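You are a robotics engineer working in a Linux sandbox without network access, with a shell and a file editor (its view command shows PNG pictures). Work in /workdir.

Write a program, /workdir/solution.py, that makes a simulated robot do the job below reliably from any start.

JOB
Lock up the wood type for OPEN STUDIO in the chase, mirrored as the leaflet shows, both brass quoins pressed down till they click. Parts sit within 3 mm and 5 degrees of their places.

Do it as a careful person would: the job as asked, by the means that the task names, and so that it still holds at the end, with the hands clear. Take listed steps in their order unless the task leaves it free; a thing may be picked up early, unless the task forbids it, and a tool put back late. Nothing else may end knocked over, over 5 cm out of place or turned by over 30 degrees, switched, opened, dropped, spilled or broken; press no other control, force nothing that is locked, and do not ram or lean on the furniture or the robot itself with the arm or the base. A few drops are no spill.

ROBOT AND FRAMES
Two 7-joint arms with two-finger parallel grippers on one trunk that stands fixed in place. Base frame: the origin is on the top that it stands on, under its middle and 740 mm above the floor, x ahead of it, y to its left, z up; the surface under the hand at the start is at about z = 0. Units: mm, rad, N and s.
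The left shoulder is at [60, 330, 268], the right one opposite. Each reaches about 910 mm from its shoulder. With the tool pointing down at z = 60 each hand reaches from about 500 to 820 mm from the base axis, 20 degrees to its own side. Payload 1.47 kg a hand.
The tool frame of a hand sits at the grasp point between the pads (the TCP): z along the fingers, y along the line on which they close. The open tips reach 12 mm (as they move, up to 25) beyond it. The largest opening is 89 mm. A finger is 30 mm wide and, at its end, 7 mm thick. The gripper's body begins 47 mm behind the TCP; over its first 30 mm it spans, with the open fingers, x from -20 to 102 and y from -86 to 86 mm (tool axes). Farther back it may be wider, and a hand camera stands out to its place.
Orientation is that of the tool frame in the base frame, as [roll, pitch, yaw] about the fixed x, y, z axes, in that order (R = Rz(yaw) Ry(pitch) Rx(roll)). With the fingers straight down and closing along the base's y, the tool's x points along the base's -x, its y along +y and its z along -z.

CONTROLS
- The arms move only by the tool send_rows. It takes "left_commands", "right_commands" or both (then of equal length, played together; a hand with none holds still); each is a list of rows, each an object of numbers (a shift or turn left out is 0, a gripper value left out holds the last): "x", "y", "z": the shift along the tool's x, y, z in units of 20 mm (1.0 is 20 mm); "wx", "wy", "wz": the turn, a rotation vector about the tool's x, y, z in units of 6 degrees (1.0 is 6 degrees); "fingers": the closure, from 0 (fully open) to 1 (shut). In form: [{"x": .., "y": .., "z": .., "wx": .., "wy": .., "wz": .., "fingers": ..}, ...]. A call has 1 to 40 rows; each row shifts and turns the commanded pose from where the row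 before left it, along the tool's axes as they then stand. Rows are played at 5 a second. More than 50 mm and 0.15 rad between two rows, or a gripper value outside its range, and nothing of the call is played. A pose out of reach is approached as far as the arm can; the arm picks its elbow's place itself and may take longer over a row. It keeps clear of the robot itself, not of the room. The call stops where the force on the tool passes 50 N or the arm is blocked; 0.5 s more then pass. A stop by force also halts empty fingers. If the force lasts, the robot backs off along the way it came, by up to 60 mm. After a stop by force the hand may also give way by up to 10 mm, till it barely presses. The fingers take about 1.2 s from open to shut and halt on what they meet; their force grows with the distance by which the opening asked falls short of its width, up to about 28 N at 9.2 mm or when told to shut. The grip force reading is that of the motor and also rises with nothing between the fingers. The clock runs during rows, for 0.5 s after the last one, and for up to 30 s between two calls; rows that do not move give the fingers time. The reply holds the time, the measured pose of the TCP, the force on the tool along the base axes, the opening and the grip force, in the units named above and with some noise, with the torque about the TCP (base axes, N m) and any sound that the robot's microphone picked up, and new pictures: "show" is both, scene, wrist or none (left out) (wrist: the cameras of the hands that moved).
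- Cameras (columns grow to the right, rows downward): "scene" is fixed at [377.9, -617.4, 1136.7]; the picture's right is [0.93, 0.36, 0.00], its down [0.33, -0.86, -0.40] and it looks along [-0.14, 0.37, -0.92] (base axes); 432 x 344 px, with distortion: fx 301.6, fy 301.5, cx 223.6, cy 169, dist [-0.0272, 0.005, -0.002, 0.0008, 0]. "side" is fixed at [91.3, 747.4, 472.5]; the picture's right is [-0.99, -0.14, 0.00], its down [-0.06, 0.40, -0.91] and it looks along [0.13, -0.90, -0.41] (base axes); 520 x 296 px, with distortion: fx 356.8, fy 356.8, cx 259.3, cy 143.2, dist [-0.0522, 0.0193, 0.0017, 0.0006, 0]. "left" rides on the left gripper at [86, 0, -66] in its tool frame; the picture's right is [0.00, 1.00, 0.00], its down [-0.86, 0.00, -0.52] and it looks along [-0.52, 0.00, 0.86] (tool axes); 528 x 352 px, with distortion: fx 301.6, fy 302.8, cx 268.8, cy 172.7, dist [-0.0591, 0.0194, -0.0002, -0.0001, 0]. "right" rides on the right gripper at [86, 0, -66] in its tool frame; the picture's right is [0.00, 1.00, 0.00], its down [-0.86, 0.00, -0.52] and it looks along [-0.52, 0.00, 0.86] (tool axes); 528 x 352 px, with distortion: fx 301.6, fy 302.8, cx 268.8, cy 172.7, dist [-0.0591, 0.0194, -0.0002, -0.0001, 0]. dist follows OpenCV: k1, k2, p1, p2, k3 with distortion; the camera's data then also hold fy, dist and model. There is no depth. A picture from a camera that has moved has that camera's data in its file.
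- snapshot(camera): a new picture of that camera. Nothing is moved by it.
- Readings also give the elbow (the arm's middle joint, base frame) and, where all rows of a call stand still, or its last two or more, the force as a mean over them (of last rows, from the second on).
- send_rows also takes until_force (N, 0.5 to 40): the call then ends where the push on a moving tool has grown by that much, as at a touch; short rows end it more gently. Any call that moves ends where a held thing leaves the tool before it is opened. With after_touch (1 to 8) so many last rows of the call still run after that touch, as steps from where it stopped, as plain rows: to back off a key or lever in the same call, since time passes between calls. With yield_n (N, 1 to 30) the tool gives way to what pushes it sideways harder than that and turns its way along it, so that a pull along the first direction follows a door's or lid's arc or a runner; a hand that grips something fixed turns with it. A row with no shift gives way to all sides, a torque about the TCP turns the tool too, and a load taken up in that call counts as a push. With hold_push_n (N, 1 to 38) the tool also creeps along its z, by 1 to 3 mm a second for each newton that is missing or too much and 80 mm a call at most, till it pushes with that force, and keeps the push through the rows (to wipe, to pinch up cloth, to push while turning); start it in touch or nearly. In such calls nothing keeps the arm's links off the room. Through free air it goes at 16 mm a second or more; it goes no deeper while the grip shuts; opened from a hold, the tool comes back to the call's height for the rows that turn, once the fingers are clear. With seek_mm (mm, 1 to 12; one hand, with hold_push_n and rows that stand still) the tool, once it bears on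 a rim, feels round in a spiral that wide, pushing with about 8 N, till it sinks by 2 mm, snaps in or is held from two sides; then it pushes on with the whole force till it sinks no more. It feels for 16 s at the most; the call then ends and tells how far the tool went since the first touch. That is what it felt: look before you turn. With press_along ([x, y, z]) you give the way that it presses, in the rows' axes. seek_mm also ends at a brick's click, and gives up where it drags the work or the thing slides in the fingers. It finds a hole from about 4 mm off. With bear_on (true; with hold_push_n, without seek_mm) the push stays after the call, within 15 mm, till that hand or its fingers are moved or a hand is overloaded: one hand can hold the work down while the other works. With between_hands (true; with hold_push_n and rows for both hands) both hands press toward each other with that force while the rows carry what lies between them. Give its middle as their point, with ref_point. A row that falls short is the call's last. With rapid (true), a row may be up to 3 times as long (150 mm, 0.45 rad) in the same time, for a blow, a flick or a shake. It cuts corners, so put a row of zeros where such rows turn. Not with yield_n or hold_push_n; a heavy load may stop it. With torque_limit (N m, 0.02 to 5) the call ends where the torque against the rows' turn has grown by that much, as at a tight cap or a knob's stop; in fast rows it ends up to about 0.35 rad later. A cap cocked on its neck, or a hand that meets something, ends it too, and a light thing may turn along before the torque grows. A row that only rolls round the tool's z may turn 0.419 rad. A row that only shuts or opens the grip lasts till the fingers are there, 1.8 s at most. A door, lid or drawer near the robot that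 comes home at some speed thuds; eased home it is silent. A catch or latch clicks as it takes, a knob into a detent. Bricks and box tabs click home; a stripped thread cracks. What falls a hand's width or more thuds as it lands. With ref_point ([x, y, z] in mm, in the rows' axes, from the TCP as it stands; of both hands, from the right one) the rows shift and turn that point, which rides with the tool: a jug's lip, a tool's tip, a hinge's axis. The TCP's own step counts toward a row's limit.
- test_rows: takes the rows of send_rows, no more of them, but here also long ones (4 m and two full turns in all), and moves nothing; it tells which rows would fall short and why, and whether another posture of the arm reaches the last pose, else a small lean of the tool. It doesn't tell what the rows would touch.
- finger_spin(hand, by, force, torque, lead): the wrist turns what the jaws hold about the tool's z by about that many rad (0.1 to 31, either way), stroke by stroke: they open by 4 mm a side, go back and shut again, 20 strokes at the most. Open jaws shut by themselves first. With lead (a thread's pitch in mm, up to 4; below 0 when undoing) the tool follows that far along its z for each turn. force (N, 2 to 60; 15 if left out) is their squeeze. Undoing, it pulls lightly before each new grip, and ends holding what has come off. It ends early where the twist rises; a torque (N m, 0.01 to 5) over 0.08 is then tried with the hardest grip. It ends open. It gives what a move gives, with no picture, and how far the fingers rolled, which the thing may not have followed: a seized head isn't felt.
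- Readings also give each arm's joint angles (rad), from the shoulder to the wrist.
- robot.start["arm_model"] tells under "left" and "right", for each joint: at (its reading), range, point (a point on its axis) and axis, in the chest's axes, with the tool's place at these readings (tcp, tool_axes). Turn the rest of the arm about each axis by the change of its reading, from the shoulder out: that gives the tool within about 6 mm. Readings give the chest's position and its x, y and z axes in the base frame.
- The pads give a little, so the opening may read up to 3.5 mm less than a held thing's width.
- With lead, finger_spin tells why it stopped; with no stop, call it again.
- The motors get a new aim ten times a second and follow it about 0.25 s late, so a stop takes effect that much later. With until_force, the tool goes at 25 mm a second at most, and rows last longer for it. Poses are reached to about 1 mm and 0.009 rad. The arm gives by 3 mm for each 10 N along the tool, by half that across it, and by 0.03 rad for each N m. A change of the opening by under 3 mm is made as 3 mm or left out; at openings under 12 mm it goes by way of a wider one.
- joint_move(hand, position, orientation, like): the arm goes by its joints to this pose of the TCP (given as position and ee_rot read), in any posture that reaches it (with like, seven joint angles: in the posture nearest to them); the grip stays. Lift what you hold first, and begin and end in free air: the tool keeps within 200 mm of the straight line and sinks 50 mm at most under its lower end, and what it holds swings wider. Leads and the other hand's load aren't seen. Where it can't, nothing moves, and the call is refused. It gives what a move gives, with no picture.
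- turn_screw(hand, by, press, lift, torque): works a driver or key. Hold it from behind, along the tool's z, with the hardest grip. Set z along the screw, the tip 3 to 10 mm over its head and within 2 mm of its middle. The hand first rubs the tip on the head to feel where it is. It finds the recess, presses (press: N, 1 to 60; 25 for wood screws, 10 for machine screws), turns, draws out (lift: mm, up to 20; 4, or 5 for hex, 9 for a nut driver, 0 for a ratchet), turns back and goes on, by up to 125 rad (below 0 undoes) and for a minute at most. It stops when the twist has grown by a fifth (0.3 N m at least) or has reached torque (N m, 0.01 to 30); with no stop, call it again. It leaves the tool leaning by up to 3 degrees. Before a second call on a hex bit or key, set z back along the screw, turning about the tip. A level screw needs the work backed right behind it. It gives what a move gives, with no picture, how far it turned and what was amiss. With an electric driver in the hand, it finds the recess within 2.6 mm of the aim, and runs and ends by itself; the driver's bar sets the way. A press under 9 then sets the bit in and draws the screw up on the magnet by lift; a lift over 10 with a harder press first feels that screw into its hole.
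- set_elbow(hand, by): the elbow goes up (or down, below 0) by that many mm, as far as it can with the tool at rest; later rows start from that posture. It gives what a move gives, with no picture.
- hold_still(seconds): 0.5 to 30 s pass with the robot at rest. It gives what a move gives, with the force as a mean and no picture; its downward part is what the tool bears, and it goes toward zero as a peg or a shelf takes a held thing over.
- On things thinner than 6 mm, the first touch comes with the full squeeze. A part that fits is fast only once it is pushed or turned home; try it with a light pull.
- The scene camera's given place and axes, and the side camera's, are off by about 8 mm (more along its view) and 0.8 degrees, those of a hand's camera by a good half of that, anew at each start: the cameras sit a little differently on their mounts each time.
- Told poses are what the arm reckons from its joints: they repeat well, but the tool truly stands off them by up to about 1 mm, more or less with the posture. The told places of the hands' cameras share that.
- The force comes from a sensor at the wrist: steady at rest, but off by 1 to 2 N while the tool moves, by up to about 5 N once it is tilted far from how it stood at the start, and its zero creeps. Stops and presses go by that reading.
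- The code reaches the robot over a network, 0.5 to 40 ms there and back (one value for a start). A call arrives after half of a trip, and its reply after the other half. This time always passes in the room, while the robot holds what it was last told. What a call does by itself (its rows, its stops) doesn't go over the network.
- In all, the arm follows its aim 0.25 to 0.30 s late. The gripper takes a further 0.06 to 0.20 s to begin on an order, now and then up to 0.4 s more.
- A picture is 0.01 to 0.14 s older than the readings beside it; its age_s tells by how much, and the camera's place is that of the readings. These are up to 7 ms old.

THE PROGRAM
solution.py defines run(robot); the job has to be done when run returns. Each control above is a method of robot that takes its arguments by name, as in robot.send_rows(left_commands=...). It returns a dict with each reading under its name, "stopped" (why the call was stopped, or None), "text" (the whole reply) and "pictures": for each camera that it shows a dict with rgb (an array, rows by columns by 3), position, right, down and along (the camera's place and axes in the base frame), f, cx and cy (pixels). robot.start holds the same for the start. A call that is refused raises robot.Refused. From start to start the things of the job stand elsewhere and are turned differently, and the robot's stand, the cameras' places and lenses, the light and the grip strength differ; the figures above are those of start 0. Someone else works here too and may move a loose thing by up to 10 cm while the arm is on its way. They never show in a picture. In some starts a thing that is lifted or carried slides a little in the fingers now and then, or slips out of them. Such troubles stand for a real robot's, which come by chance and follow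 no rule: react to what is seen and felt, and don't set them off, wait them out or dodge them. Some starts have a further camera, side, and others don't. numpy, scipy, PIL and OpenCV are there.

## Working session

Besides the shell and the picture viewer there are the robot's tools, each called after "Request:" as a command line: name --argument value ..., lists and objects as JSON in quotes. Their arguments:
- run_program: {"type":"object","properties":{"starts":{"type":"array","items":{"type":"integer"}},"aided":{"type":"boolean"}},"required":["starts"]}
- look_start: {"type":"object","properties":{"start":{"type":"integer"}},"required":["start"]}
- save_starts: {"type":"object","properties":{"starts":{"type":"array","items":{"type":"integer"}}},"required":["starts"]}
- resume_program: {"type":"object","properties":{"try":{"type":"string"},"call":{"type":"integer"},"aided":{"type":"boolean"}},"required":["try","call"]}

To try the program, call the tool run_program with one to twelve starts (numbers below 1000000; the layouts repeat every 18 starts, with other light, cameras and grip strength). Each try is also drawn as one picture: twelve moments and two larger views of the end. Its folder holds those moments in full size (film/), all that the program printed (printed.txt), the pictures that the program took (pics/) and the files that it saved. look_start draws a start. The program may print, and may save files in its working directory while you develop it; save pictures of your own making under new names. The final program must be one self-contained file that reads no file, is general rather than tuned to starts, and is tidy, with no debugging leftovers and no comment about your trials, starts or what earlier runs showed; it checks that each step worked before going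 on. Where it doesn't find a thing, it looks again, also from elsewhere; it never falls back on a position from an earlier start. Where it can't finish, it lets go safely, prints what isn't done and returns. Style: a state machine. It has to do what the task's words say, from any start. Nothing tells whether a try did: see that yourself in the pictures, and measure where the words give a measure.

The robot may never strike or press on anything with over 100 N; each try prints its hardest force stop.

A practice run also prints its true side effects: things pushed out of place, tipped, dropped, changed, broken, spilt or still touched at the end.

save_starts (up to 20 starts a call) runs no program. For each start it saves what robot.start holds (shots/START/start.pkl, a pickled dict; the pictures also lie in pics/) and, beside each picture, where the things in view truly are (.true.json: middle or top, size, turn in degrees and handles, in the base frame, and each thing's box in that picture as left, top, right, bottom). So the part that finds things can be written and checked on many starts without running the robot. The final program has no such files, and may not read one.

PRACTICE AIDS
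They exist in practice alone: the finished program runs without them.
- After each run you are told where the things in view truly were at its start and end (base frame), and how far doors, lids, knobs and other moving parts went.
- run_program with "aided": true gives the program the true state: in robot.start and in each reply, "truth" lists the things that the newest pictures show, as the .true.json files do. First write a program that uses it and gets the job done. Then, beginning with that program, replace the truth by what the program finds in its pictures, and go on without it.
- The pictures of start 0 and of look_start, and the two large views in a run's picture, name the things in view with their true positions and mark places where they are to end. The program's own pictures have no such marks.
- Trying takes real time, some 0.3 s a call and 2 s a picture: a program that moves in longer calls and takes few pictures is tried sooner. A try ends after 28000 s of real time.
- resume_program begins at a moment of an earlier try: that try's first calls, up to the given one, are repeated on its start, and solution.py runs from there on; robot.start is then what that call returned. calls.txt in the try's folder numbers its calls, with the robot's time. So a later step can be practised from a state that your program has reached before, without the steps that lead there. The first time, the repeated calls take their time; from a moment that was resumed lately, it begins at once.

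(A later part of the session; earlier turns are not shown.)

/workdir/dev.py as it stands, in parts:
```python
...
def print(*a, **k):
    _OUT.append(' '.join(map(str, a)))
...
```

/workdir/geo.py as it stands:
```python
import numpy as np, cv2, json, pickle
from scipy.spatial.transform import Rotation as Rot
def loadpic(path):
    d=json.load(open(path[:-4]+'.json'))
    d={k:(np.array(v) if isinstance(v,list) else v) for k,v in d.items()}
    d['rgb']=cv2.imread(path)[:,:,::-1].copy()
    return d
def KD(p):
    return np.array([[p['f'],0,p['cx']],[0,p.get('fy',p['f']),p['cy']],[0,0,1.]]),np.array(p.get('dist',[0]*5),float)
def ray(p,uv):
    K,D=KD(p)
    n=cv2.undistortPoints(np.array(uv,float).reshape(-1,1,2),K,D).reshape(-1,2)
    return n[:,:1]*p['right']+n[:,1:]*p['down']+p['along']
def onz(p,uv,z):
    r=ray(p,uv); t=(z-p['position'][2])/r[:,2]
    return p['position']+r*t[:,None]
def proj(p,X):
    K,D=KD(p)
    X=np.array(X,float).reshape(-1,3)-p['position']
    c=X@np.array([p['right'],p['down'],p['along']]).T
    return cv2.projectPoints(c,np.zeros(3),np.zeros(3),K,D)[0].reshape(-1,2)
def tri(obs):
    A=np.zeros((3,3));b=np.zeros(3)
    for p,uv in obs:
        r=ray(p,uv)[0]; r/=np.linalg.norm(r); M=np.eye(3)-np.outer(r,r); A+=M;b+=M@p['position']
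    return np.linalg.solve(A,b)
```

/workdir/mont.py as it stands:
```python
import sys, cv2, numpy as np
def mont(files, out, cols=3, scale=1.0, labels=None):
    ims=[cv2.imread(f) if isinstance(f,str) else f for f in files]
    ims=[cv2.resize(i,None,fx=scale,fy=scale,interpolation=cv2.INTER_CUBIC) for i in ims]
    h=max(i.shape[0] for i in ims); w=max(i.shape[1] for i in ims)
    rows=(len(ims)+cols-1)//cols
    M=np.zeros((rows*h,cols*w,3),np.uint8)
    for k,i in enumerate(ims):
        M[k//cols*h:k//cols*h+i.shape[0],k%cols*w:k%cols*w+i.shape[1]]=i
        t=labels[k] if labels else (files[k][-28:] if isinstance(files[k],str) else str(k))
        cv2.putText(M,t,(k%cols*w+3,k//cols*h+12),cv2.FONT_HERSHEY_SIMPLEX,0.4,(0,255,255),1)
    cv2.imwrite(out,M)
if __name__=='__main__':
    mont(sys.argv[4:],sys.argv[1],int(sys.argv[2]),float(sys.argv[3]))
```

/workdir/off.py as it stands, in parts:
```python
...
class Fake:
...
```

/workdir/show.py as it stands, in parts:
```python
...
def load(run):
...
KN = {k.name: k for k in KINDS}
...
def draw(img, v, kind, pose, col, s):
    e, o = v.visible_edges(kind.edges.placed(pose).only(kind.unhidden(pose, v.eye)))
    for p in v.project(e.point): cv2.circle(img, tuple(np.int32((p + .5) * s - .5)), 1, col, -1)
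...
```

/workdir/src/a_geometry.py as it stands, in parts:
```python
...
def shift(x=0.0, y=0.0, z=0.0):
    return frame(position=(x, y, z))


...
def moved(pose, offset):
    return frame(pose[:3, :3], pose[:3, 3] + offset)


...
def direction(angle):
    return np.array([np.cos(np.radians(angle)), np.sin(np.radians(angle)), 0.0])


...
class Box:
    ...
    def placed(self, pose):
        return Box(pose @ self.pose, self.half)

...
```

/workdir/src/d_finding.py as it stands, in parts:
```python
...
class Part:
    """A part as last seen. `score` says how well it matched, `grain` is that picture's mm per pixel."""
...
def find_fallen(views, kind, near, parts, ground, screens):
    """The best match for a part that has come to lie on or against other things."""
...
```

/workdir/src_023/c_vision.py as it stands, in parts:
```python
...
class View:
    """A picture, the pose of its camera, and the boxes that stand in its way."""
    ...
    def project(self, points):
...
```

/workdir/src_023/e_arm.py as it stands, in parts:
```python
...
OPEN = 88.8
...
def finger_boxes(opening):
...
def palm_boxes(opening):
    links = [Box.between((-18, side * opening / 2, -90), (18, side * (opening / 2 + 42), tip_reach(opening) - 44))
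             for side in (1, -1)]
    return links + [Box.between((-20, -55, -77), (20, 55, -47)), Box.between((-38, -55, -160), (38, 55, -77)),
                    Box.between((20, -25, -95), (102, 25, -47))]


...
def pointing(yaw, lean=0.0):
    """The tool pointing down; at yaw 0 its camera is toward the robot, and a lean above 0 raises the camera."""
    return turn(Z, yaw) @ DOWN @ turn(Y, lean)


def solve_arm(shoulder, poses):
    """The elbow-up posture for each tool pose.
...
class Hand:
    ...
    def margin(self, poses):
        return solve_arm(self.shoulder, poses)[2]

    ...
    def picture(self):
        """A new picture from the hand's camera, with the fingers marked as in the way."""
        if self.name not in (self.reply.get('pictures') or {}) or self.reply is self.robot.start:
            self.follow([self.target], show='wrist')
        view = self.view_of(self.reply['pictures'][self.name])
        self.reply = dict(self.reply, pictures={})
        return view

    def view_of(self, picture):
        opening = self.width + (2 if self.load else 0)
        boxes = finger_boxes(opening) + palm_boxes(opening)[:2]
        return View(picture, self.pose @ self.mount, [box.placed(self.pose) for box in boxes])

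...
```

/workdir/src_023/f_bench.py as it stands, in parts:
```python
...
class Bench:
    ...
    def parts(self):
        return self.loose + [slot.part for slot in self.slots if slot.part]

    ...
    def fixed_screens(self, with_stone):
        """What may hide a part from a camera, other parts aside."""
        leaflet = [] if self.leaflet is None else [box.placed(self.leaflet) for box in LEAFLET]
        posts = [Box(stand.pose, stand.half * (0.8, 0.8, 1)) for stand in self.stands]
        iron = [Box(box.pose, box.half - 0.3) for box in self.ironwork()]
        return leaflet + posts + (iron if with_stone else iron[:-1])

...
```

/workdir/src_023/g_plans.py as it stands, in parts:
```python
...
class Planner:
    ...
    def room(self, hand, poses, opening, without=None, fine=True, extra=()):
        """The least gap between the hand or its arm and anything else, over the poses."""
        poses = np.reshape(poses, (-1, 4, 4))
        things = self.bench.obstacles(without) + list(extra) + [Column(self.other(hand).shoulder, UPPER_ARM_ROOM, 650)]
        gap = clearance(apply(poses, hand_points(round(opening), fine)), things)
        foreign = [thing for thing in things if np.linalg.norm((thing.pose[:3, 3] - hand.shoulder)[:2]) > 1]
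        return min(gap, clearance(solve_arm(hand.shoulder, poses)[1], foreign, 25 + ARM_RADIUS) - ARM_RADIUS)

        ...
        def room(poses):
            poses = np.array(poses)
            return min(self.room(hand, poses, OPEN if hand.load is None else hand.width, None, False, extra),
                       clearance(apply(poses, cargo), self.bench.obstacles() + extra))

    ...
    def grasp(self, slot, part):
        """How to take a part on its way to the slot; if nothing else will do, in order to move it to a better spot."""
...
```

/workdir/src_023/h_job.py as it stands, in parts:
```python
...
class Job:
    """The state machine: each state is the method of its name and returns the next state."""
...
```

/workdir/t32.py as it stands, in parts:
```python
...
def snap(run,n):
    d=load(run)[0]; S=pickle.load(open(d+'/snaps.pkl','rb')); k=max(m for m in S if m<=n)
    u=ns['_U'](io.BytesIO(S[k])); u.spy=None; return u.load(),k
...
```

Request:
run_program --starts '[44,45,46]' --aided true

```text
start 44: the program ran to its end; ended at 561 s after 288 calls; force stops 0; side effects: none; picture: runs/024_start44/film.png
truly, at the start (base frame, mm): star block middle [153.0, 50.0, 12.0], turned 137.0 degrees; letter o block middle [375.0, -348.0, 12.0], turned -107.0 degrees; letter p block middle [517.0, -2.0, 12.0], turned -143.0 degrees; letter e block middle [322.0, -546.0, 12.0], turned 43.0 degrees; letter n block middle [316.0, 156.0, 12.0], turned -133.0 degrees; star block middle [148.0, -431.0, 12.0], turned -76.0 degrees; letter s block middle [541.0, -298.0, 12.0], turned -68.0 degrees; letter t block middle [470.0, 249.0, 12.0], turned 121.0 degrees; letter u block middle [90.0, -507.0, 12.0], turned -149.0 degrees; letter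 d block middle [365.0, 245.0, 12.0], turned 18.0 degrees; letter i block middle [193.0, -306.0, 12.0], turned 139.0 degrees; letter o block middle [437.0, 324.0, 12.0], turned 18.0 degrees; thin reglet middle [409.0, 81.0, 6.0], turned 95.0 degrees; long spacing bar middle [511.0, -423.0, 9.0], turned -66.0 degrees; short spacing bar middle [154.0, -72.0, 9.0], turned 169.0 degrees; short quoin middle [341.0, -450.0, 8.0], turned 94.0 degrees
truly, at the end (base frame, mm): star block middle [418.0, -256.0, 32.0], turned 90.0 degrees; letter o block middle [418.0, -230.0, 32.0], turned -90.0 degrees; letter p block middle [418.0, -201.0, 32.0], turned -90.0 degrees; letter e block middle [418.0, -175.0, 32.0], turned -90.0 degrees; letter n block middle [419.0, -147.0, 32.0], turned -90.0 degrees; star block middle [411.0, -400.0, 11.0], turned -130.0 degrees; letter s block middle [541.0, -298.0, 12.0], turned -68.0 degrees; letter t block middle [470.0, 249.0, 12.0], turned 121.0 degrees; letter u block middle [90.0, -507.0, 12.0], turned -149.0 degrees; letter d block middle [365.0, 245.0, 12.0], turned 18.0 degrees; letter i block middle [193.0, -306.0, 12.0], turned 139.0 degrees; letter o block middle [437.0, 324.0, 12.0], turned 18.0 degrees; thin reglet middle [410.0, 84.0, 6.0], turned 96.0 degrees; long spacing bar middle [511.0, -423.0, 9.0], turned -66.0 degrees; short spacing bar middle [154.0, -72.0, 9.0], turned 169.0 degrees; short quoin middle [341.0, -450.0, 8.0], turned 94.0 degrees
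SET_IN: the left hand stopped on its way: INJECTED P
SET_IN: the left hand stopped on its way: INJECTED N
SET_IN: the right hand stopped on its way: INJECTED star
not done: the star is not in the chase
not done: the reglet is not in the chase
not done: the S is not in the chase
not done: the T is not in the chase
not done: the U is not in the chase
not done: the D is not in the chase
not done: the I is not in the chase
not done: the O is not in the chase
not done: the long bar is not in the chase
not done: the short bar is not in the chase
not done: the long quoin is not in the chase
END calls 288 pics 54 clock 561 wall 310 cpu 62 troubles 3

start 45: the program ran to its end; ended at 1211 s after 649 calls; force stops 0; side effects: none; picture: runs/024_start45/film.png
truly, at the start (base frame, mm): star block middle [277.0, 295.0, 12.0], turned -150.0 degrees; letter o block middle [180.0, -445.0, 12.0], turned 108.0 degrees; letter p block middle [163.0, 47.0, 12.0], turned 51.0 degrees; letter e block middle [379.0, -421.0, 12.0], turned 76.0 degrees; letter n block middle [140.0, 229.0, 12.0], turned 26.0 degrees; star block middle [162.0, -83.0, 12.0], turned 179.0 degrees; letter s block middle [378.0, -188.0, 12.0], turned 121.0 degrees; letter t block middle [293.0, 219.0, 12.0], turned 30.0 degrees; letter u block middle [230.0, -283.0, 12.0], turned -136.0 degrees; letter d block middle [538.0, 81.0, 12.0], turned 83.0 degrees; letter i block middle [277.0, -390.0, 12.0], turned 141.0 degrees; letter o block middle [161.0, 114.0, 12.0], turned -64.0 degrees; thin reglet middle [494.0, 179.0, 6.0], turned 174.0 degrees; long spacing bar middle [450.0, -283.0, 9.0], turned 37.0 degrees; short spacing bar middle [502.0, 324.0, 9.0], turned -169.0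 degrees; short quoin middle [286.0, -487.0, 8.0], turned 4.0 degrees
truly, at the end (base frame, mm): star block middle [419.0, 80.0, 32.0], turned -90.0 degrees; letter o block middle [356.0, 76.0, 32.0], turned -90.0 degrees; letter p block middle [418.0, -1.0, 32.0], turned -90.0 degrees; letter e block middle [419.0, 25.0, 32.0], turned -90.0 degrees; letter n block middle [419.0, 53.0, 32.0], turned 90.0 degrees; star block middle [419.0, -56.0, 32.0], turned -90.0 degrees; letter s block middle [356.0, -52.0, 32.0], turned 90.0 degrees; letter t block middle [356.0, -25.0, 32.0], turned -90.0 degrees; letter u block middle [356.0, 3.0, 32.0], turned -90.0 degrees; letter d block middle [356.0, 33.0, 32.0], turned -90.0 degrees; letter i block middle [356.0, 54.0, 32.0], turned -90.0 degrees; letter o block middle [418.0, -30.0, 32.0], turned -90.0 degrees; thin reglet middle [387.0, 12.0, 29.0], turned 90.0 degrees; long spacing bar middle [322.0, 12.0, 29.0], turned 90.0 degrees; short spacing bar middle [387.0, 100.0, 29.0], turned 180.0 degrees; short quoin middle [388.0, 118.0, 31.0], turned 90.0 degrees
SET_IN: the left hand stopped on its way: INJECTED star
APPROACH: the left hand finds no way to [ 233. -279.  131.]
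SET_IN: the right hand stopped on its way: INJECTED I
SET_IN: the right hand stopped on its way: INJECTED long bar
APPROACH: the right hand finds no way to [ 270. -487.  130.]
INSERT: the right hand stopped on its way: INJECTED short quoin
END calls 649 pics 102 clock 1211 wall 700 cpu 98 troubles 6

start 46: the program ran to its end; ended at 1167 s after 664 calls; force stops 0; side effects: none; picture: runs/024_start46/film.png
truly, at the start (base frame, mm): star block middle [158.0, 250.0, 12.0], turned -67.0 degrees; letter o block middle [194.0, -66.0, 12.0], turned -49.0 degrees; letter p block middle [238.0, 470.0, 12.0], turned -177.0 degrees; letter e block middle [454.0, -248.0, 12.0], turned -57.0 degrees; letter n block middle [300.0, 387.0, 12.0], turned 149.0 degrees; star block middle [433.0, -398.0, 12.0], turned 102.0 degrees; letter s block middle [559.0, -102.0, 12.0], turned -117.0 degrees; letter t block middle [313.0, 212.0, 12.0], turned 43.0 degrees; letter u block middle [115.0, -197.0, 12.0], turned -50.0 degrees; letter d block middle [151.0, 6.0, 12.0], turned 178.0 degrees; letter i block middle [552.0, 32.0, 12.0], turned 5.0 degrees; letter o block middle [157.0, 184.0, 12.0], turned 39.0 degrees; thin reglet middle [469.0, 283.0, 6.0], turned 122.0 degrees; long spacing bar middle [312.0, -158.0, 9.0], turned 180.0 degrees; short spacing bar middle [440.0, 464.0, 9.0], turned -156.0 degrees; short quoin middle [300.0, -319.0, 8.0], turned -98.0 degrees
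truly, at the end (base frame, mm): star block middle [419.0, 80.0, 32.0], turned -90.0 degrees; letter o block middle [419.0, -30.0, 32.0], turned -90.0 degrees; letter p block middle [419.0, -1.0, 32.0], turned -90.0 degrees; letter e block middle [419.0, 25.0, 32.0], turned -90.0 degrees; letter n block middle [419.0, 53.0, 32.0], turned 90.0 degrees; star block middle [419.0, -56.0, 32.0], turned 90.0 degrees; letter s block middle [357.0, -52.0, 32.0], turned -90.0 degrees; letter t block middle [357.0, -25.0, 32.0], turned -90.0 degrees; letter u block middle [357.0, 3.0, 32.0], turned -90.0 degrees; letter d block middle [357.0, 33.0, 32.0], turned -90.0 degrees; letter i block middle [357.0, 54.0, 32.0], turned -90.0 degrees; letter o block middle [356.0, 76.0, 32.0], turned 90.0 degrees; thin reglet middle [388.0, 12.0, 29.0], turned 90.0 degrees; long spacing bar middle [312.0, -16.0, 38.0], turned -89.0 degrees; short spacing bar middle [440.0, 464.0, 9.0], turned -156.0 degrees; short quoin middle [300.0, -319.0, 8.0], turned -98.0 degrees
PICK: the fingers met something above the star
SET_IN: the right hand stopped on its way: INJECTED E
SET_IN: the right hand stopped on its way: INJECTED reglet
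SET_IN: the left hand stopped on its way: INJECTED S
SET_IN: the right hand stopped on its way: INJECTED I
SET_IN: the right hand stopped on its way: INJECTED O
APPROACH: the right hand finds no way to [256. 242. 129.]
SET_IN: the left hand stopped on its way: INJECTED long bar
APPROACH: no way to take the long bar
APPROACH: no way to take the long bar
APPROACH: no way to take the long bar
APPROACH: no way to take the long bar
APPROACH: no way to take the long bar
APPROACH: no way to take the long bar
END calls 664 pics 112 clock 1167 wall 727 cpu 159 troubles 21
```

```bash
cd /workdir && for s in 44 45 46; do echo == $s; grep -A7 'INJECTED' runs/024_start$s/out.txt | grep -v 'send_rows\|joint_move' | cut -c1-200; done; tail -45 runs/024_start44/out.txt | cut -c1-200 | head -32
```

```text
== 44
SET_IN: the left hand stopped on its way: INJECTED P
#82 t=163 RECOVER P [left]
#85 t=167 RUMMAGE P [left]
  rummaged in 8 s
  found P[ 418.3 -168.    39.1] up[0.01, 0.31, 0.95]:0.86
  cpu 10.1
#93 t=179 APPROACH P [left]
  P at [ 418.6 -167.9   39.1] up [0.  0.3 1. ] score 0.83 left w50.0 o66.0 lean 18 rest False q [-31.  29. -35.  98.  39.  57.   0.] -> PICK
--
SET_IN: the left hand stopped on its way: INJECTED N
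#150 t=292 RECOVER N [left]
#153 t=295 RUMMAGE N [left]
  rummaged in 6 s
  found N[403.   -6.1  16.7] up[0.52, 0.01, -0.85]:0.91
  cpu 7.8
#161 t=308 APPROACH N [left]
  N at [402.8  -6.2  16.7] up [ 0.5  0.  -0.9] score 0.92 left w50.0 o66.0 lean 7 rest True q [ -5.  12. -43. 121.  19.  53.  64.] -> PICK
--
SET_IN: the right hand stopped on its way: INJECTED star
#244 t=461 RECOVER star [right]
#247 t=463 RUMMAGE star [right]
  found star[ 365.2 -341.8   10.8] up[-1.0, -0.0, 0.0]:0.90
#251 t=465 APPROACH star [right]
  star at [ 365.8 -339.3   10.8] up [-1.  0.  0.] score 0.90 right w50.0 o66.0 lean 30 rest True q [-43. -21.  20. 156.  44.  59.  51.] -> CHOOSE
#253 t=471 APPROACH star [right]
  star at [ 365.9 -338.9   10.8] up [-1. -0.  0.] score 0.90 right w50.0 o66.0 lean 24 rest True q [-54. -36.  67. 150.  12.  56. 102.] -> PICK
== 45
SET_IN: the left hand stopped on its way: INJECTED star
#168 t=325 RECOVER star [left]
#171 t=328 RUMMAGE star [left]
  found star[391.3 199.6  10.8] up[-1.0, -0.0, 0.0]:0.85
#177 t=334 APPROACH star [left]
  star at [391.1 199.2  10.8] up [-1. -0.  0.] score 0.87 left w50.0 o57.0 lean 12 rest True q [ -4.  -7. -19. 139.   1.  60.  16.] -> PICK
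#179 t=337 PICK star [left]
#183 t=345 SET_ASIDE star [left]
--
SET_IN: the right hand stopped on its way: INJECTED I
#389 t=723 RECOVER I [right]
#392 t=725 RUMMAGE I [right]
  rummaged in 5 s
  found I[320.8  -3.8  46.4] up[-0.1, -0.73, 0.68]:0.84
  cpu 7.1
#400 t=739 APPROACH I [right]
  I at [320.8  -3.8  46.4] up [-0.1 -0.7  0.7] score 0.86 right w13.0 o29.0 lean 24 rest True q [  65.   11.  -20.  114.   14.   77. -145.] -> PICK
--
SET_IN: the right hand stopped on its way: INJECTED long bar
#477 t=887 RECOVER long bar [right]
#480 t=890 RUMMAGE long bar [right]
  rummaged in 8 s
  found long bar[ 402.  -150.3   17.5] up[0.99, 0.11, 0.1]:0.78
  cpu 9.6
#488 t=903 APPROACH long bar [right]
  long bar at [ 402.4 -148.9   17.5] up [1.  0.1 0.1] score 0.83 right w18.00000000000001 o34.000000000000014 lean 9 rest False q [  1.  -8.  24. 140.  16.  43. 152.] -> PICK
--
INSERT: the right hand stopped on its way: INJECTED short quoin
#617 t=1153 RECOVER short quoin [right]
#620 t=1156 RUMMAGE short quoin [right]
    #627 set_elbow right t=1164.3 at [412.1, 32.6, 169.9] F [0.5, -1.2, -1.2] w 88.9   [  3.  14.  46. 114. -12.  56. -25.]
  rummaged in 5 s
  found short quoin[435.4 -33.1  53.8] up[-0.03, -0.0, 1.0]:0.85
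  cpu 6.4
#629 t=1168 APPROACH short quoin [right]
== 46
SET_IN: the right hand stopped on its way: INJECTED E
#130 t=235 RECOVER E [right]
#133 t=238 RUMMAGE E [right]
  rummaged in 7 s
  found E[ 420.4 -152.5   12.2] up[0.02, 0.02, -1.0]:0.65
  cpu 8.1
#141 t=248 APPROACH E [right]
  E at [ 420.8 -152.5   11.6] up [ 0.  0. -1.] score 0.90 right w50.0 o66.0 lean 30 rest True q [-15. -14.  30. 151.  56.  40.  77.] -> CHOOSE
--
SET_IN: the right hand stopped on its way: INJECTED reglet
#284 t=504 RECOVER reglet [right]
#287 t=507 RUMMAGE reglet [right]
  rummaged in 10 s
  found reglet[370.8  93.   35.6] up[0.99, 0.12, 0.06]:0.89
  cpu 11.2
#295 t=517 APPROACH reglet [right]
  reglet at [370.6  92.1  35.6] up [1.  0.1 0.1] score 0.89 right w18.0 o34.0 lean 8 rest False q [-97. -21. 147. 106.  22.  54. -47.] -> PICK
--
SET_IN: the left hand stopped on its way: INJECTED S
#338 t=605 RECOVER S [left]
#341 t=607 RUMMAGE S [left]
  rummaged in 6 s
  found S[361.1 -50.2  41.4] up[0.02, -0.42, 0.91]:0.87
  cpu 8.5
#349 t=618 APPROACH S [left]
--
SET_IN: the right hand stopped on its way: INJECTED I
#457 t=818 RECOVER I [right]
#460 t=820 RUMMAGE I [right]
  found I[337.6  58.7  31.5] up[0.0, -0.0, 1.0]:0.72
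#464 t=822 PUSH_HOME I [right]
  forme U(-0.1,0.0,0.1|0.83) D(-0.5,0.0,0.0|0.81) I(-3.7,0.0,0.3|0.84) off [0.4 0.1 0. ]
#471 t=836 PUSH_HOME I [right]
--
SET_IN: the right hand stopped on its way: INJECTED O
#500 t=886 RECOVER O [right]
#503 t=888 RUMMAGE O [right]
  rummaged in 6 s
  found short quoin[311.7 103.6  27.7] up[-1.0, -0.0, 0.0]:0.80 O[313.7  99.7  43.3] up[-0.93, 0.36, -0.07]:0.76
  cpu 8.9
#511 t=902 APPROACH O [right]
  O at [313.5 100.   43.3] up [-0.9  0.4 -0.1] score 0.78 right w50.0 o66.0 lean 21 rest True q [ 67.  20. -18. 102.  24.  74. 143.] -> PICK
--
SET_IN: the left hand stopped on its way: INJECTED long bar
#574 t=1017 RECOVER long bar [left]
#577 t=1019 RUMMAGE long bar [left]
  rummaged in 9 s
  found long bar[309.5 -17.9  38.9] up[-0.93, 0.07, 0.35]:0.69
  cpu 9.9
#585 t=1032 APPROACH long bar [left]
APPROACH: no way to take the long bar
#247 t=463 RUMMAGE star [right]
  found star[ 365.2 -341.8   10.8] up[-1.0, -0.0, 0.0]:0.90
#251 t=465 APPROACH star [right]
  star at [ 365.8 -339.3   10.8] up [-1.  0.  0.] score 0.90 right w50.0 o66.0 lean 30 rest True q [-43. -21.  20. 156.  44.  59.  51.] -> CHOOSE
#253 t=471 APPROACH star [right]
  star at [ 365.9 -338.9   10.8] up [-1. -0.  0.] score 0.90 right w50.0 o66.0 lean 24 rest True q [-54. -36.  67. 150.  12.  56. 102.] -> PICK
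#255 t=474 PICK star [right]
#259 t=482 SET_ASIDE star [right]
    #260 set_elbow right t=483.9 at [367.4, -330.0, 88.2] F [0.2, 1.1, -0.1] w 50.0   [-31. -11.  44. 152. -18.  49. 130.]
  in hand star moved [-0.   0.7 -0.1] turned [ 0.3 -1.1 -0. ] score 0.88 w 50.0
    #264 send_rows right t=489.5 at [417.0, -393.1, 30.5] F [0.2, 1.4, -0.1] w 50.0 stopped in row 11 (right hand): TOUCH  
#266 t=492 APPROACH star [right]
  star at [ 409.8 -402.6   10.8] up [-1. -0.  0.] score 0.89 right w50.0 o66.0 lean 25 rest True q [-18.   1.  19. 133. -21.  65. -36.] -> CHOOSE
#268 t=498 APPROACH star [right]
  star at [ 411.1 -400.7   10.8] up [-1.  0.  0.] score 0.90 right w50.0 o66.0 lean 30 rest True q [-35. -17.   8. 156.  48.  45.  67.] -> CHOOSE
#270 t=505 APPROACH star [right]
  star at [ 409.6 -402.2   10.8] up [-1. -0.  0.] score 0.89 right w50.0 o66.0 lean 25 rest True q [-18.   1.  19. 133. -21.  65. -37.] -> CHOOSE
#272 t=511 APPROACH star [right]
  star at [ 411.2 -400.4   10.8] up [-1.  0.  0.] score 0.92 right w50.0 o66.0 lean 30 rest True q [-36. -17.   8. 155.  47.  45.  67.] -> CHOOSE
#274 t=518 APPROACH star [right]
  star at [ 409.5 -402.6   10.8] up [-1. -0.  0.] score 0.90 right w50.0 o66.0 lean 25 rest True q [-18.   1.  20. 133. -21.  64. -37.] -> CHOOSE
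#276 t=524 APPROACH star [right]
  star at [ 411.6 -400.3   10.8] up [-1. -0.  0.] score 0.92 right w50.0 o66.0 lean 30 rest True q [-35. -17.   8. 155.  47.  45.  67.] -> CHOOSE
#278 t=531 APPROACH star [right]
  star at [ 409.5 -402.5   10.8] up [-1. -0.  0.] score 0.90 right w50.0 o66.0 lean 25 rest True q [-18.   1.  19. 133. -21.  65. -37.] -> CHOOSE
#280 t=537 APPROACH star [right]
  star at [ 411.6 -400.    10.8] up [-1.  0.  0.] score 0.92 right w50.0 o66.0 lean 30 rest True q [-36. -17.   8. 155.  47.  45.  67.] -> CHOOSE
#282 t=544 APPROACH star [right]
  star at [ 409.4 -402.5   10.8] up [-1. -0.  0.] score 0.89 right w50.0 o66.0 lean 25 rest True q [-18.   1.  20. 133. -21.  65. -37.] -> CHOOSE
#284 t=550 APPROACH star [right]
  star at [ 411.2 -400.3   10.8] up [-1. -0.  0.] score 0.91 right w50.0 o66.0 lean 30 rest True q [-35. -17.   7. 156.  48.  45.  66.] -> CHOOSE
#286 t=557 GIVE_UP star [right]
```

```bash
cd /workdir && grep -A60 'INJECTED long bar' runs/024_start46/out.txt | cut -c1-200; python3 show.py 24:46 n579 n581 n583 n587; cat t32.py off.py | head -70
```

```text
SET_IN: the left hand stopped on its way: INJECTED long bar
#574 t=1017 RECOVER long bar [left]
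#577 t=1019 RUMMAGE long bar [left]
  rummaged in 9 s
  found long bar[309.5 -17.9  38.9] up[-0.93, 0.07, 0.35]:0.69
  cpu 9.9
#585 t=1032 APPROACH long bar [left]
APPROACH: no way to take the long bar
#587 t=1048 RECOVER long bar [left]
#589 t=1050 APPROACH long bar [left]
APPROACH: no way to take the long bar
#593 t=1057 RECOVER long bar [left]
#595 t=1059 APPROACH long bar [left]
APPROACH: no way to take the long bar
#599 t=1066 RECOVER long bar [left]
#601 t=1068 APPROACH long bar [left]
APPROACH: no way to take the long bar
#605 t=1075 RECOVER long bar [left]
#607 t=1077 APPROACH long bar [left]
APPROACH: no way to take the long bar
#611 t=1085 RECOVER long bar [left]
#613 t=1086 APPROACH long bar [left]
APPROACH: no way to take the long bar
#617 t=1094 RECOVER long bar [left]
#619 t=1096 APPROACH long bar [left]
APPROACH: no way to take the long bar
#623 t=1103 RECOVER long bar [left]
#625 t=1105 APPROACH long bar [left]
APPROACH: no way to take the long bar
#629 t=1112 RECOVER long bar [left]
#631 t=1114 APPROACH long bar [left]
APPROACH: no way to take the long bar
#635 t=1121 RECOVER long bar [left]
#637 t=1123 APPROACH long bar [left]
APPROACH: no way to take the long bar
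#641 t=1131 RECOVER long bar [left]
#643 t=1132 APPROACH long bar [left]
APPROACH: no way to take the long bar
#647 t=1140 RECOVER long bar [left]
#649 t=1142 APPROACH long bar [left]
APPROACH: no way to take the long bar
#653 t=1149 RECOVER long bar [left]
#655 t=1151 APPROACH long bar [left]
APPROACH: no way to take the long bar
#659 t=1158 RECOVER long bar [left]
#661 t=1160 GIVE_UP long bar [left]
#661 t=1160 FINISH long bar [left]
not done: the long bar is not in the chase
not done: the short bar is not in the chase
not done: the long quoin is not in the chase
not done: the short quoin is not in the chase
    #664 joint_move left t=1167.2 at [209.3, 704.1, 198.0] F [-0.6, -0.4, 0.2] w 88.3   [-68. -11.   0. 134.  -0.  57. -27.]
from off import *
import lib, io, base64
src=open('solution.py').read()
ns={'__name__':'solution'}; exec(compile(src,'solution.py','exec'),ns)
def snap(run,n):
    d=load(run)[0]; S=pickle.load(open(d+'/snaps.pkl','rb')); k=max(m for m in S if m<=n)
    u=ns['_U'](io.BytesIO(S[k])); u.spy=None; return u.load(),k
if __name__=='__main__':
    j,k=snap('20:42',290); print(k, j.slot.kind.name, j.hand.name)
    b=j.bench; slot=b.slots[9]; h=j.hands[1]; print(h.target[:3,3],h.joints)
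    inward=j.way_home(slot); print(inward)
    slot.pushes=0; inward=j.way_home(slot)
    way, travel = b.outward(inward), max(0.0, -b.error(slot)[0] @ inward)
    hand,op,tool=j.planner.rake(slot.part,way,travel); print(hand.name,op,tool[:3,3])
    path=j.planner.route(hand,moved(tool,25*Z))
    print([(round(distance(a,c)),round(np.radians(angle_between(a,c)),3)) for a,c in zip([hand.target]+path,path)])
"""offline: rebuild a Job from a log entry"""
from show import *
import lib
np.set_printoptions(precision=1, suppress=True, linewidth=200)
class Fake:
    def __init__(s, n): s.start = pickle.load(open(f'shots/{n % 18}/start.pkl', 'rb'))
    class Refused(Exception): pass
def job_at(run, i):
    d, log, pics = load(run)
    if isinstance(i, str): i = next(k for k, e in enumerate(log) if e['n'] >= int(i[1:]))
    e = log[i]; j = Job(Fake(int(d.split('start')[1]))); b = j.bench
    b.chase, b.leaflet = e['chase'], e['leaflet']; b.seen[:] = e['seen'] if len(e.get('seen', ())) == len(b.seen) else True
    b.loose = [Part(KN[n], p, s, g) for n, p, s, g in e['loose']]
    b.fallen = {KN[n] for n in e['fallen']}
    for s, x in zip(b.slots, e['slots']): s.part = x and Part(s.kind, *x)
    for h in j.hands:
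        if h.name == e['hand']:
            h.told = h.aim = e['tool']; h.width = e['width']; j.hand = h
            h.load = e['load'] and Part(KN[e['load'][0]], e.get('measured', e['load'][1]))
        else:
            h.told = h.aim = shift(*(h.shoulder * (1, 1, 0) + 400 * direction(68 * h.side) + 200 * Z)) @ pointing(68 * h.side + 180); h.parked = True
        h.joints = solve_arm(h.shoulder, h.told)[0][0]
    j.calibrated = True
    return j, e, view_of(e, pics[i])
```

View /workdir/v/show.png

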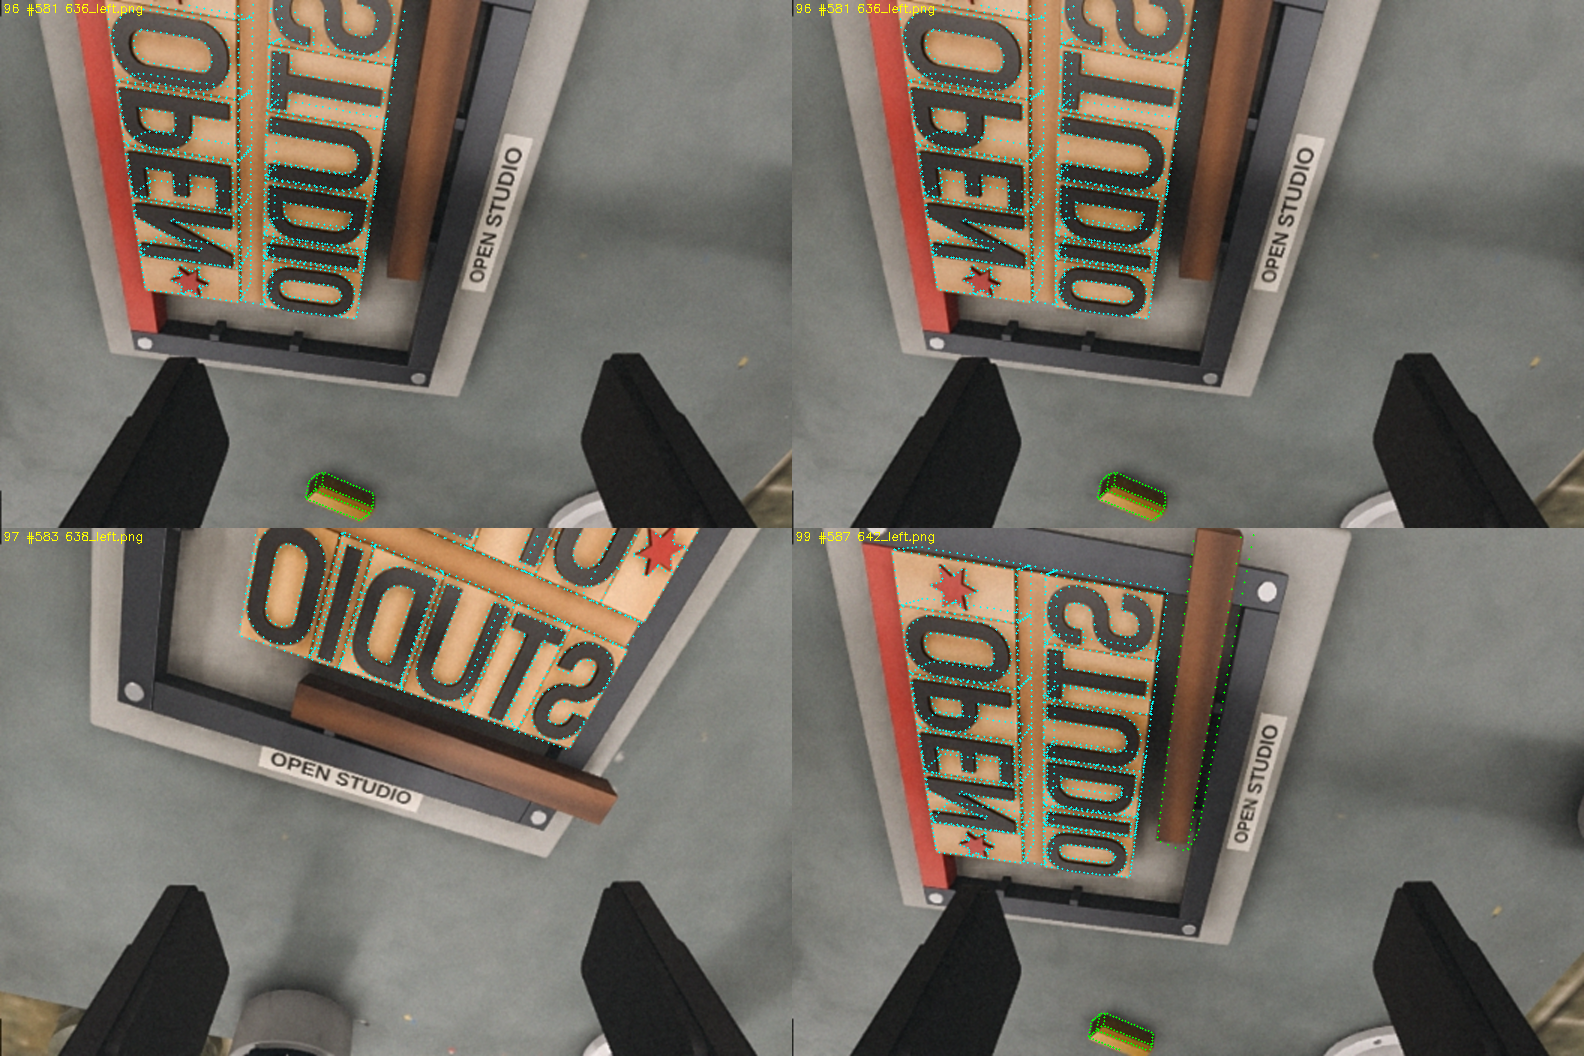

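```bash
cd /workdir && cat > t38.py <<'E'
from off import *
import time
def cases(run):
    d,log,pics=load(run)
    try: R=pickle.load(open(d+'/rum.pkl','rb'))
    except FileNotFoundError: return
    for r in R:
        views=[]
        for i,pose in zip(range(r['log']-len(r['poses']),r['log']),r['poses']):
            e=log[i]; v=View(picture(pics[i]),pose,[b.placed(e['tool']) for b in finger_boxes(e['width'])+palm_boxes(e['width'])[:2]]); views.append(v)
        j=Job(Fake(int(d.split('start')[1]))); b=j.bench; b.chase,b.leaflet=e['chase'],e['leaflet']; b.seen[:]=True
        b.loose=[Part(KN[n],p) for n,p in r['parts']]
        for h in j.hands: h.told=h.aim=e['tool'] if h.name==e['hand'] else shift(*(h.shoulder*(1,1,0)+400*direction(68*h.side)+200*Z))@pointing(68*h.side+180); h.joints=solve_arm(h.shoulder,h.told)[0][0]; h.parked=h.name!=e['hand']
        yield r,j,views,pics[r['log']-len(views):r['log']]
if __name__=='__main__':
    ims=[];labs=[]
    for run in sys.argv[1:]:
        run,_,only=run.partition('@')
        for r,j,views,fs in cases(run):
            if only and r['n']!=int(only): continue
            b=j.bench; k=KN[r['kind']]; t=time.time()
            fit=find_fallen(views,k,r['near'],b.parts(),b.fixtures(),b.fixed_screens(True))
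            b.loose.append(fit); t=time.time()-t
            g=j.planner.grasp(next(s for s in b.slots if s.kind is k),fit)
            print(run,r['n'],k.name,fit.middle,fit.pose[2,:3].round(2).tolist(),f'{fit.score:.2f} {t:.0f}s','grasp',g and (g.hand.name,round(g.width),g.rest is not None),flush=True)
            for v,f in zip(views,fs):
                img=cv2.resize(picture(f)['rgb'],None,fx=2,fy=2,interpolation=cv2.INTER_CUBIC); draw(img,v,k,fit.pose,(0,255,0),2)
                c=np.int32(np.clip(2*v.project(fit.middle),130,2*v.size-130)); ims.append(np.ascontiguousarray(img[c[1]-130:c[1]+130,c[0]-130:c[0]+130,::-1])); labs.append(f"{run}@{r['n']} {fit.score:.2f}")
    mont(ims,'v/show.png',6,1,labs)
E
OMP_NUM_THREADS=1 python3 t38.py 24:44 24:45 24:46; cat > t39.py <<'E'
from t32 import *
for n in (268,270):
    j,k=snap('24:44',n); b=j.bench; p=[p for p in b.loose if p.kind.name=='star'][0]
    g=j.planner.grasp(j.slot,p)
    j2,_=snap('24:44',n+2); p2=[p for p in j2.bench.loose if p.kind.name=='star'][0]
    for q in p,p2:
        tool=q.pose@g.pose; pl=j.planner
        print(n,q.middle,g.hand.margin(moved(tool,100*Z)),pl.room(g.hand,moved(tool,100*Z),OPEN,p,False),[pl.room(g.hand,tool,g.width+x,p) for x in (-2,4)],[pl.room(g.hand,[moved(tool,h*Z) for h in (3,8,25,55)],g.width+x,p) for x in (16,11,7)])
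E
python3 t39.py
```

```text
24:44 93 P [ 418.3 -168.    39.1] [0.01, 0.31, 0.95] 0.86 7s grasp ('left', 50, False)
24:44 161 N [403.   -6.1  16.7] [0.52, 0.01, -0.85] 0.91 6s grasp ('left', 50, True)
24:45 400 I [320.8  -3.8  46.4] [-0.1, -0.73, 0.68] 0.84 5s grasp ('right', 13, True)
24:45 488 long bar [ 401.7 -150.8   17.4] [0.08, -0.13, 0.99] 0.78 8s grasp ('right', 18, False)
24:45 629 short quoin [435.4 -33.1  53.8] [-0.03, -0.0, 1.0] 0.85 5s grasp ('right', 15, False)
24:46 141 E [ 420.4 -152.5   12.2] [0.02, 0.02, -1.0] 0.65 7s grasp ('right', 50, True)
24:46 295 reglet [370.8  93.   35.6] [0.99, -0.12, -0.06] 0.89 9s grasp ('right', 18, False)
24:46 349 S [361.  -50.2  41.4] [-0.02, 0.42, 0.91] 0.87 6s grasp ('right', 50, False)
24:46 511 O [313.   96.7  43.6] [0.93, 0.36, 0.07] 0.82 6s grasp ('right', 50, True)
24:46 585 long bar [309.5 -17.9  38.9] [-0.93, 0.07, 0.35] 0.69 9s grasp None
268 [ 409.8 -402.6   10.8] [21.5] 25.0 [np.float64(1.9999909176704094), np.float64(2.8174153084607276)] [np.float64(7.968426451763971), np.float64(6.984414638341523), np.float64(6.288544322905466)]
268 [ 411.1 -400.7   10.8] [47.] 25.0 [np.float64(-0.986470745240446), np.float64(-0.986470745240446)] [np.float64(2.013529254759554), np.float64(2.013529254759554), np.float64(2.013529254759554)]
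270 [ 411.1 -400.7   10.8] [42.6] 25.0 [np.float64(1.999980384969657), np.float64(2.855426526174167)] [np.float64(8.106489991498623), np.float64(7.076707765876524), np.float64(6.348469677200935)]
270 [ 409.6 -402.2   10.8] [19.2] 25.0 [np.float64(1.99997139246722), np.float64(2.8554175344267527)] [np.float64(8.106481001362948), np.float64(7.076698775052005), np.float64(6.348460685843332)]
```

View /workdir/v/show.png

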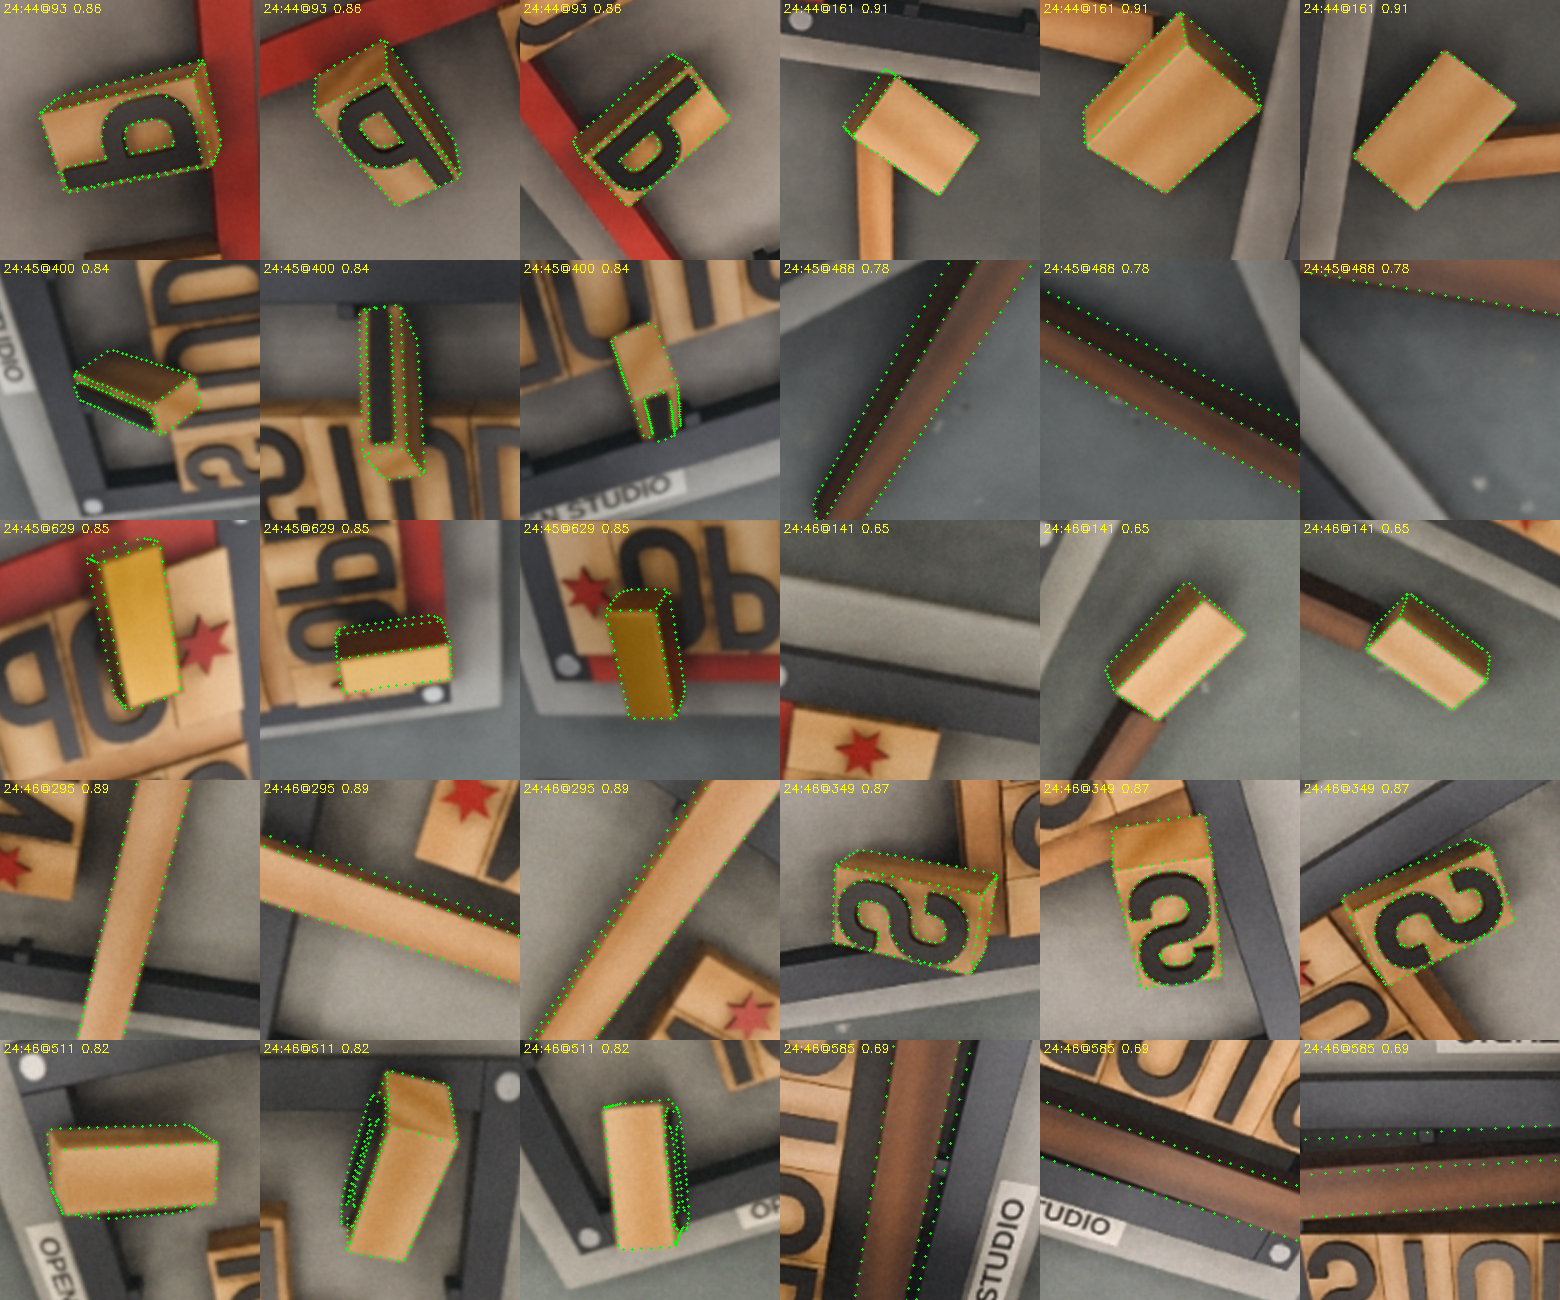

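```bash
cd /workdir && cat > t40.py <<'E'
from off import *
run=sys.argv[1]; name=sys.argv[2]; d,log,pics=load(run); ims=[];labs=[]
for n in map(int,sys.argv[3:]):
    i=next(k for k,e in enumerate(log) if e['n']>=n); e=log[i]; v=view_of(e,pics[i]); k=KN[name]
    ps=[p for nm,p,*_ in log[min(i+1,len(log)-1)]['loose']+e['loose'] if nm==name]
    p=min(ps,key=lambda p:round(np.linalg.norm(p[:3,3]-e['tool'][:3,3])/40))
    img=cv2.resize(picture(pics[i])['rgb'],None,fx=3,fy=3,interpolation=cv2.INTER_CUBIC)
    c=np.int32(np.clip(3*v.project(p[:3,3]),180,3*v.size-180)); cut=lambda:np.ascontiguousarray(img[c[1]-180:c[1]+180,c[0]-180:c[0]+180,::-1])
    ims.append(cut()); draw(img,v,k,p,(0,255,0),3); ims.append(cut()); labs+=[str(e['n']),str(p[:3,2].round(1))]
mont(ims,'v/show.png',4,1,labs)
E
python3 t40.py 24:44 star 249 252 255 268 270 272
```

```text
(no output)
```

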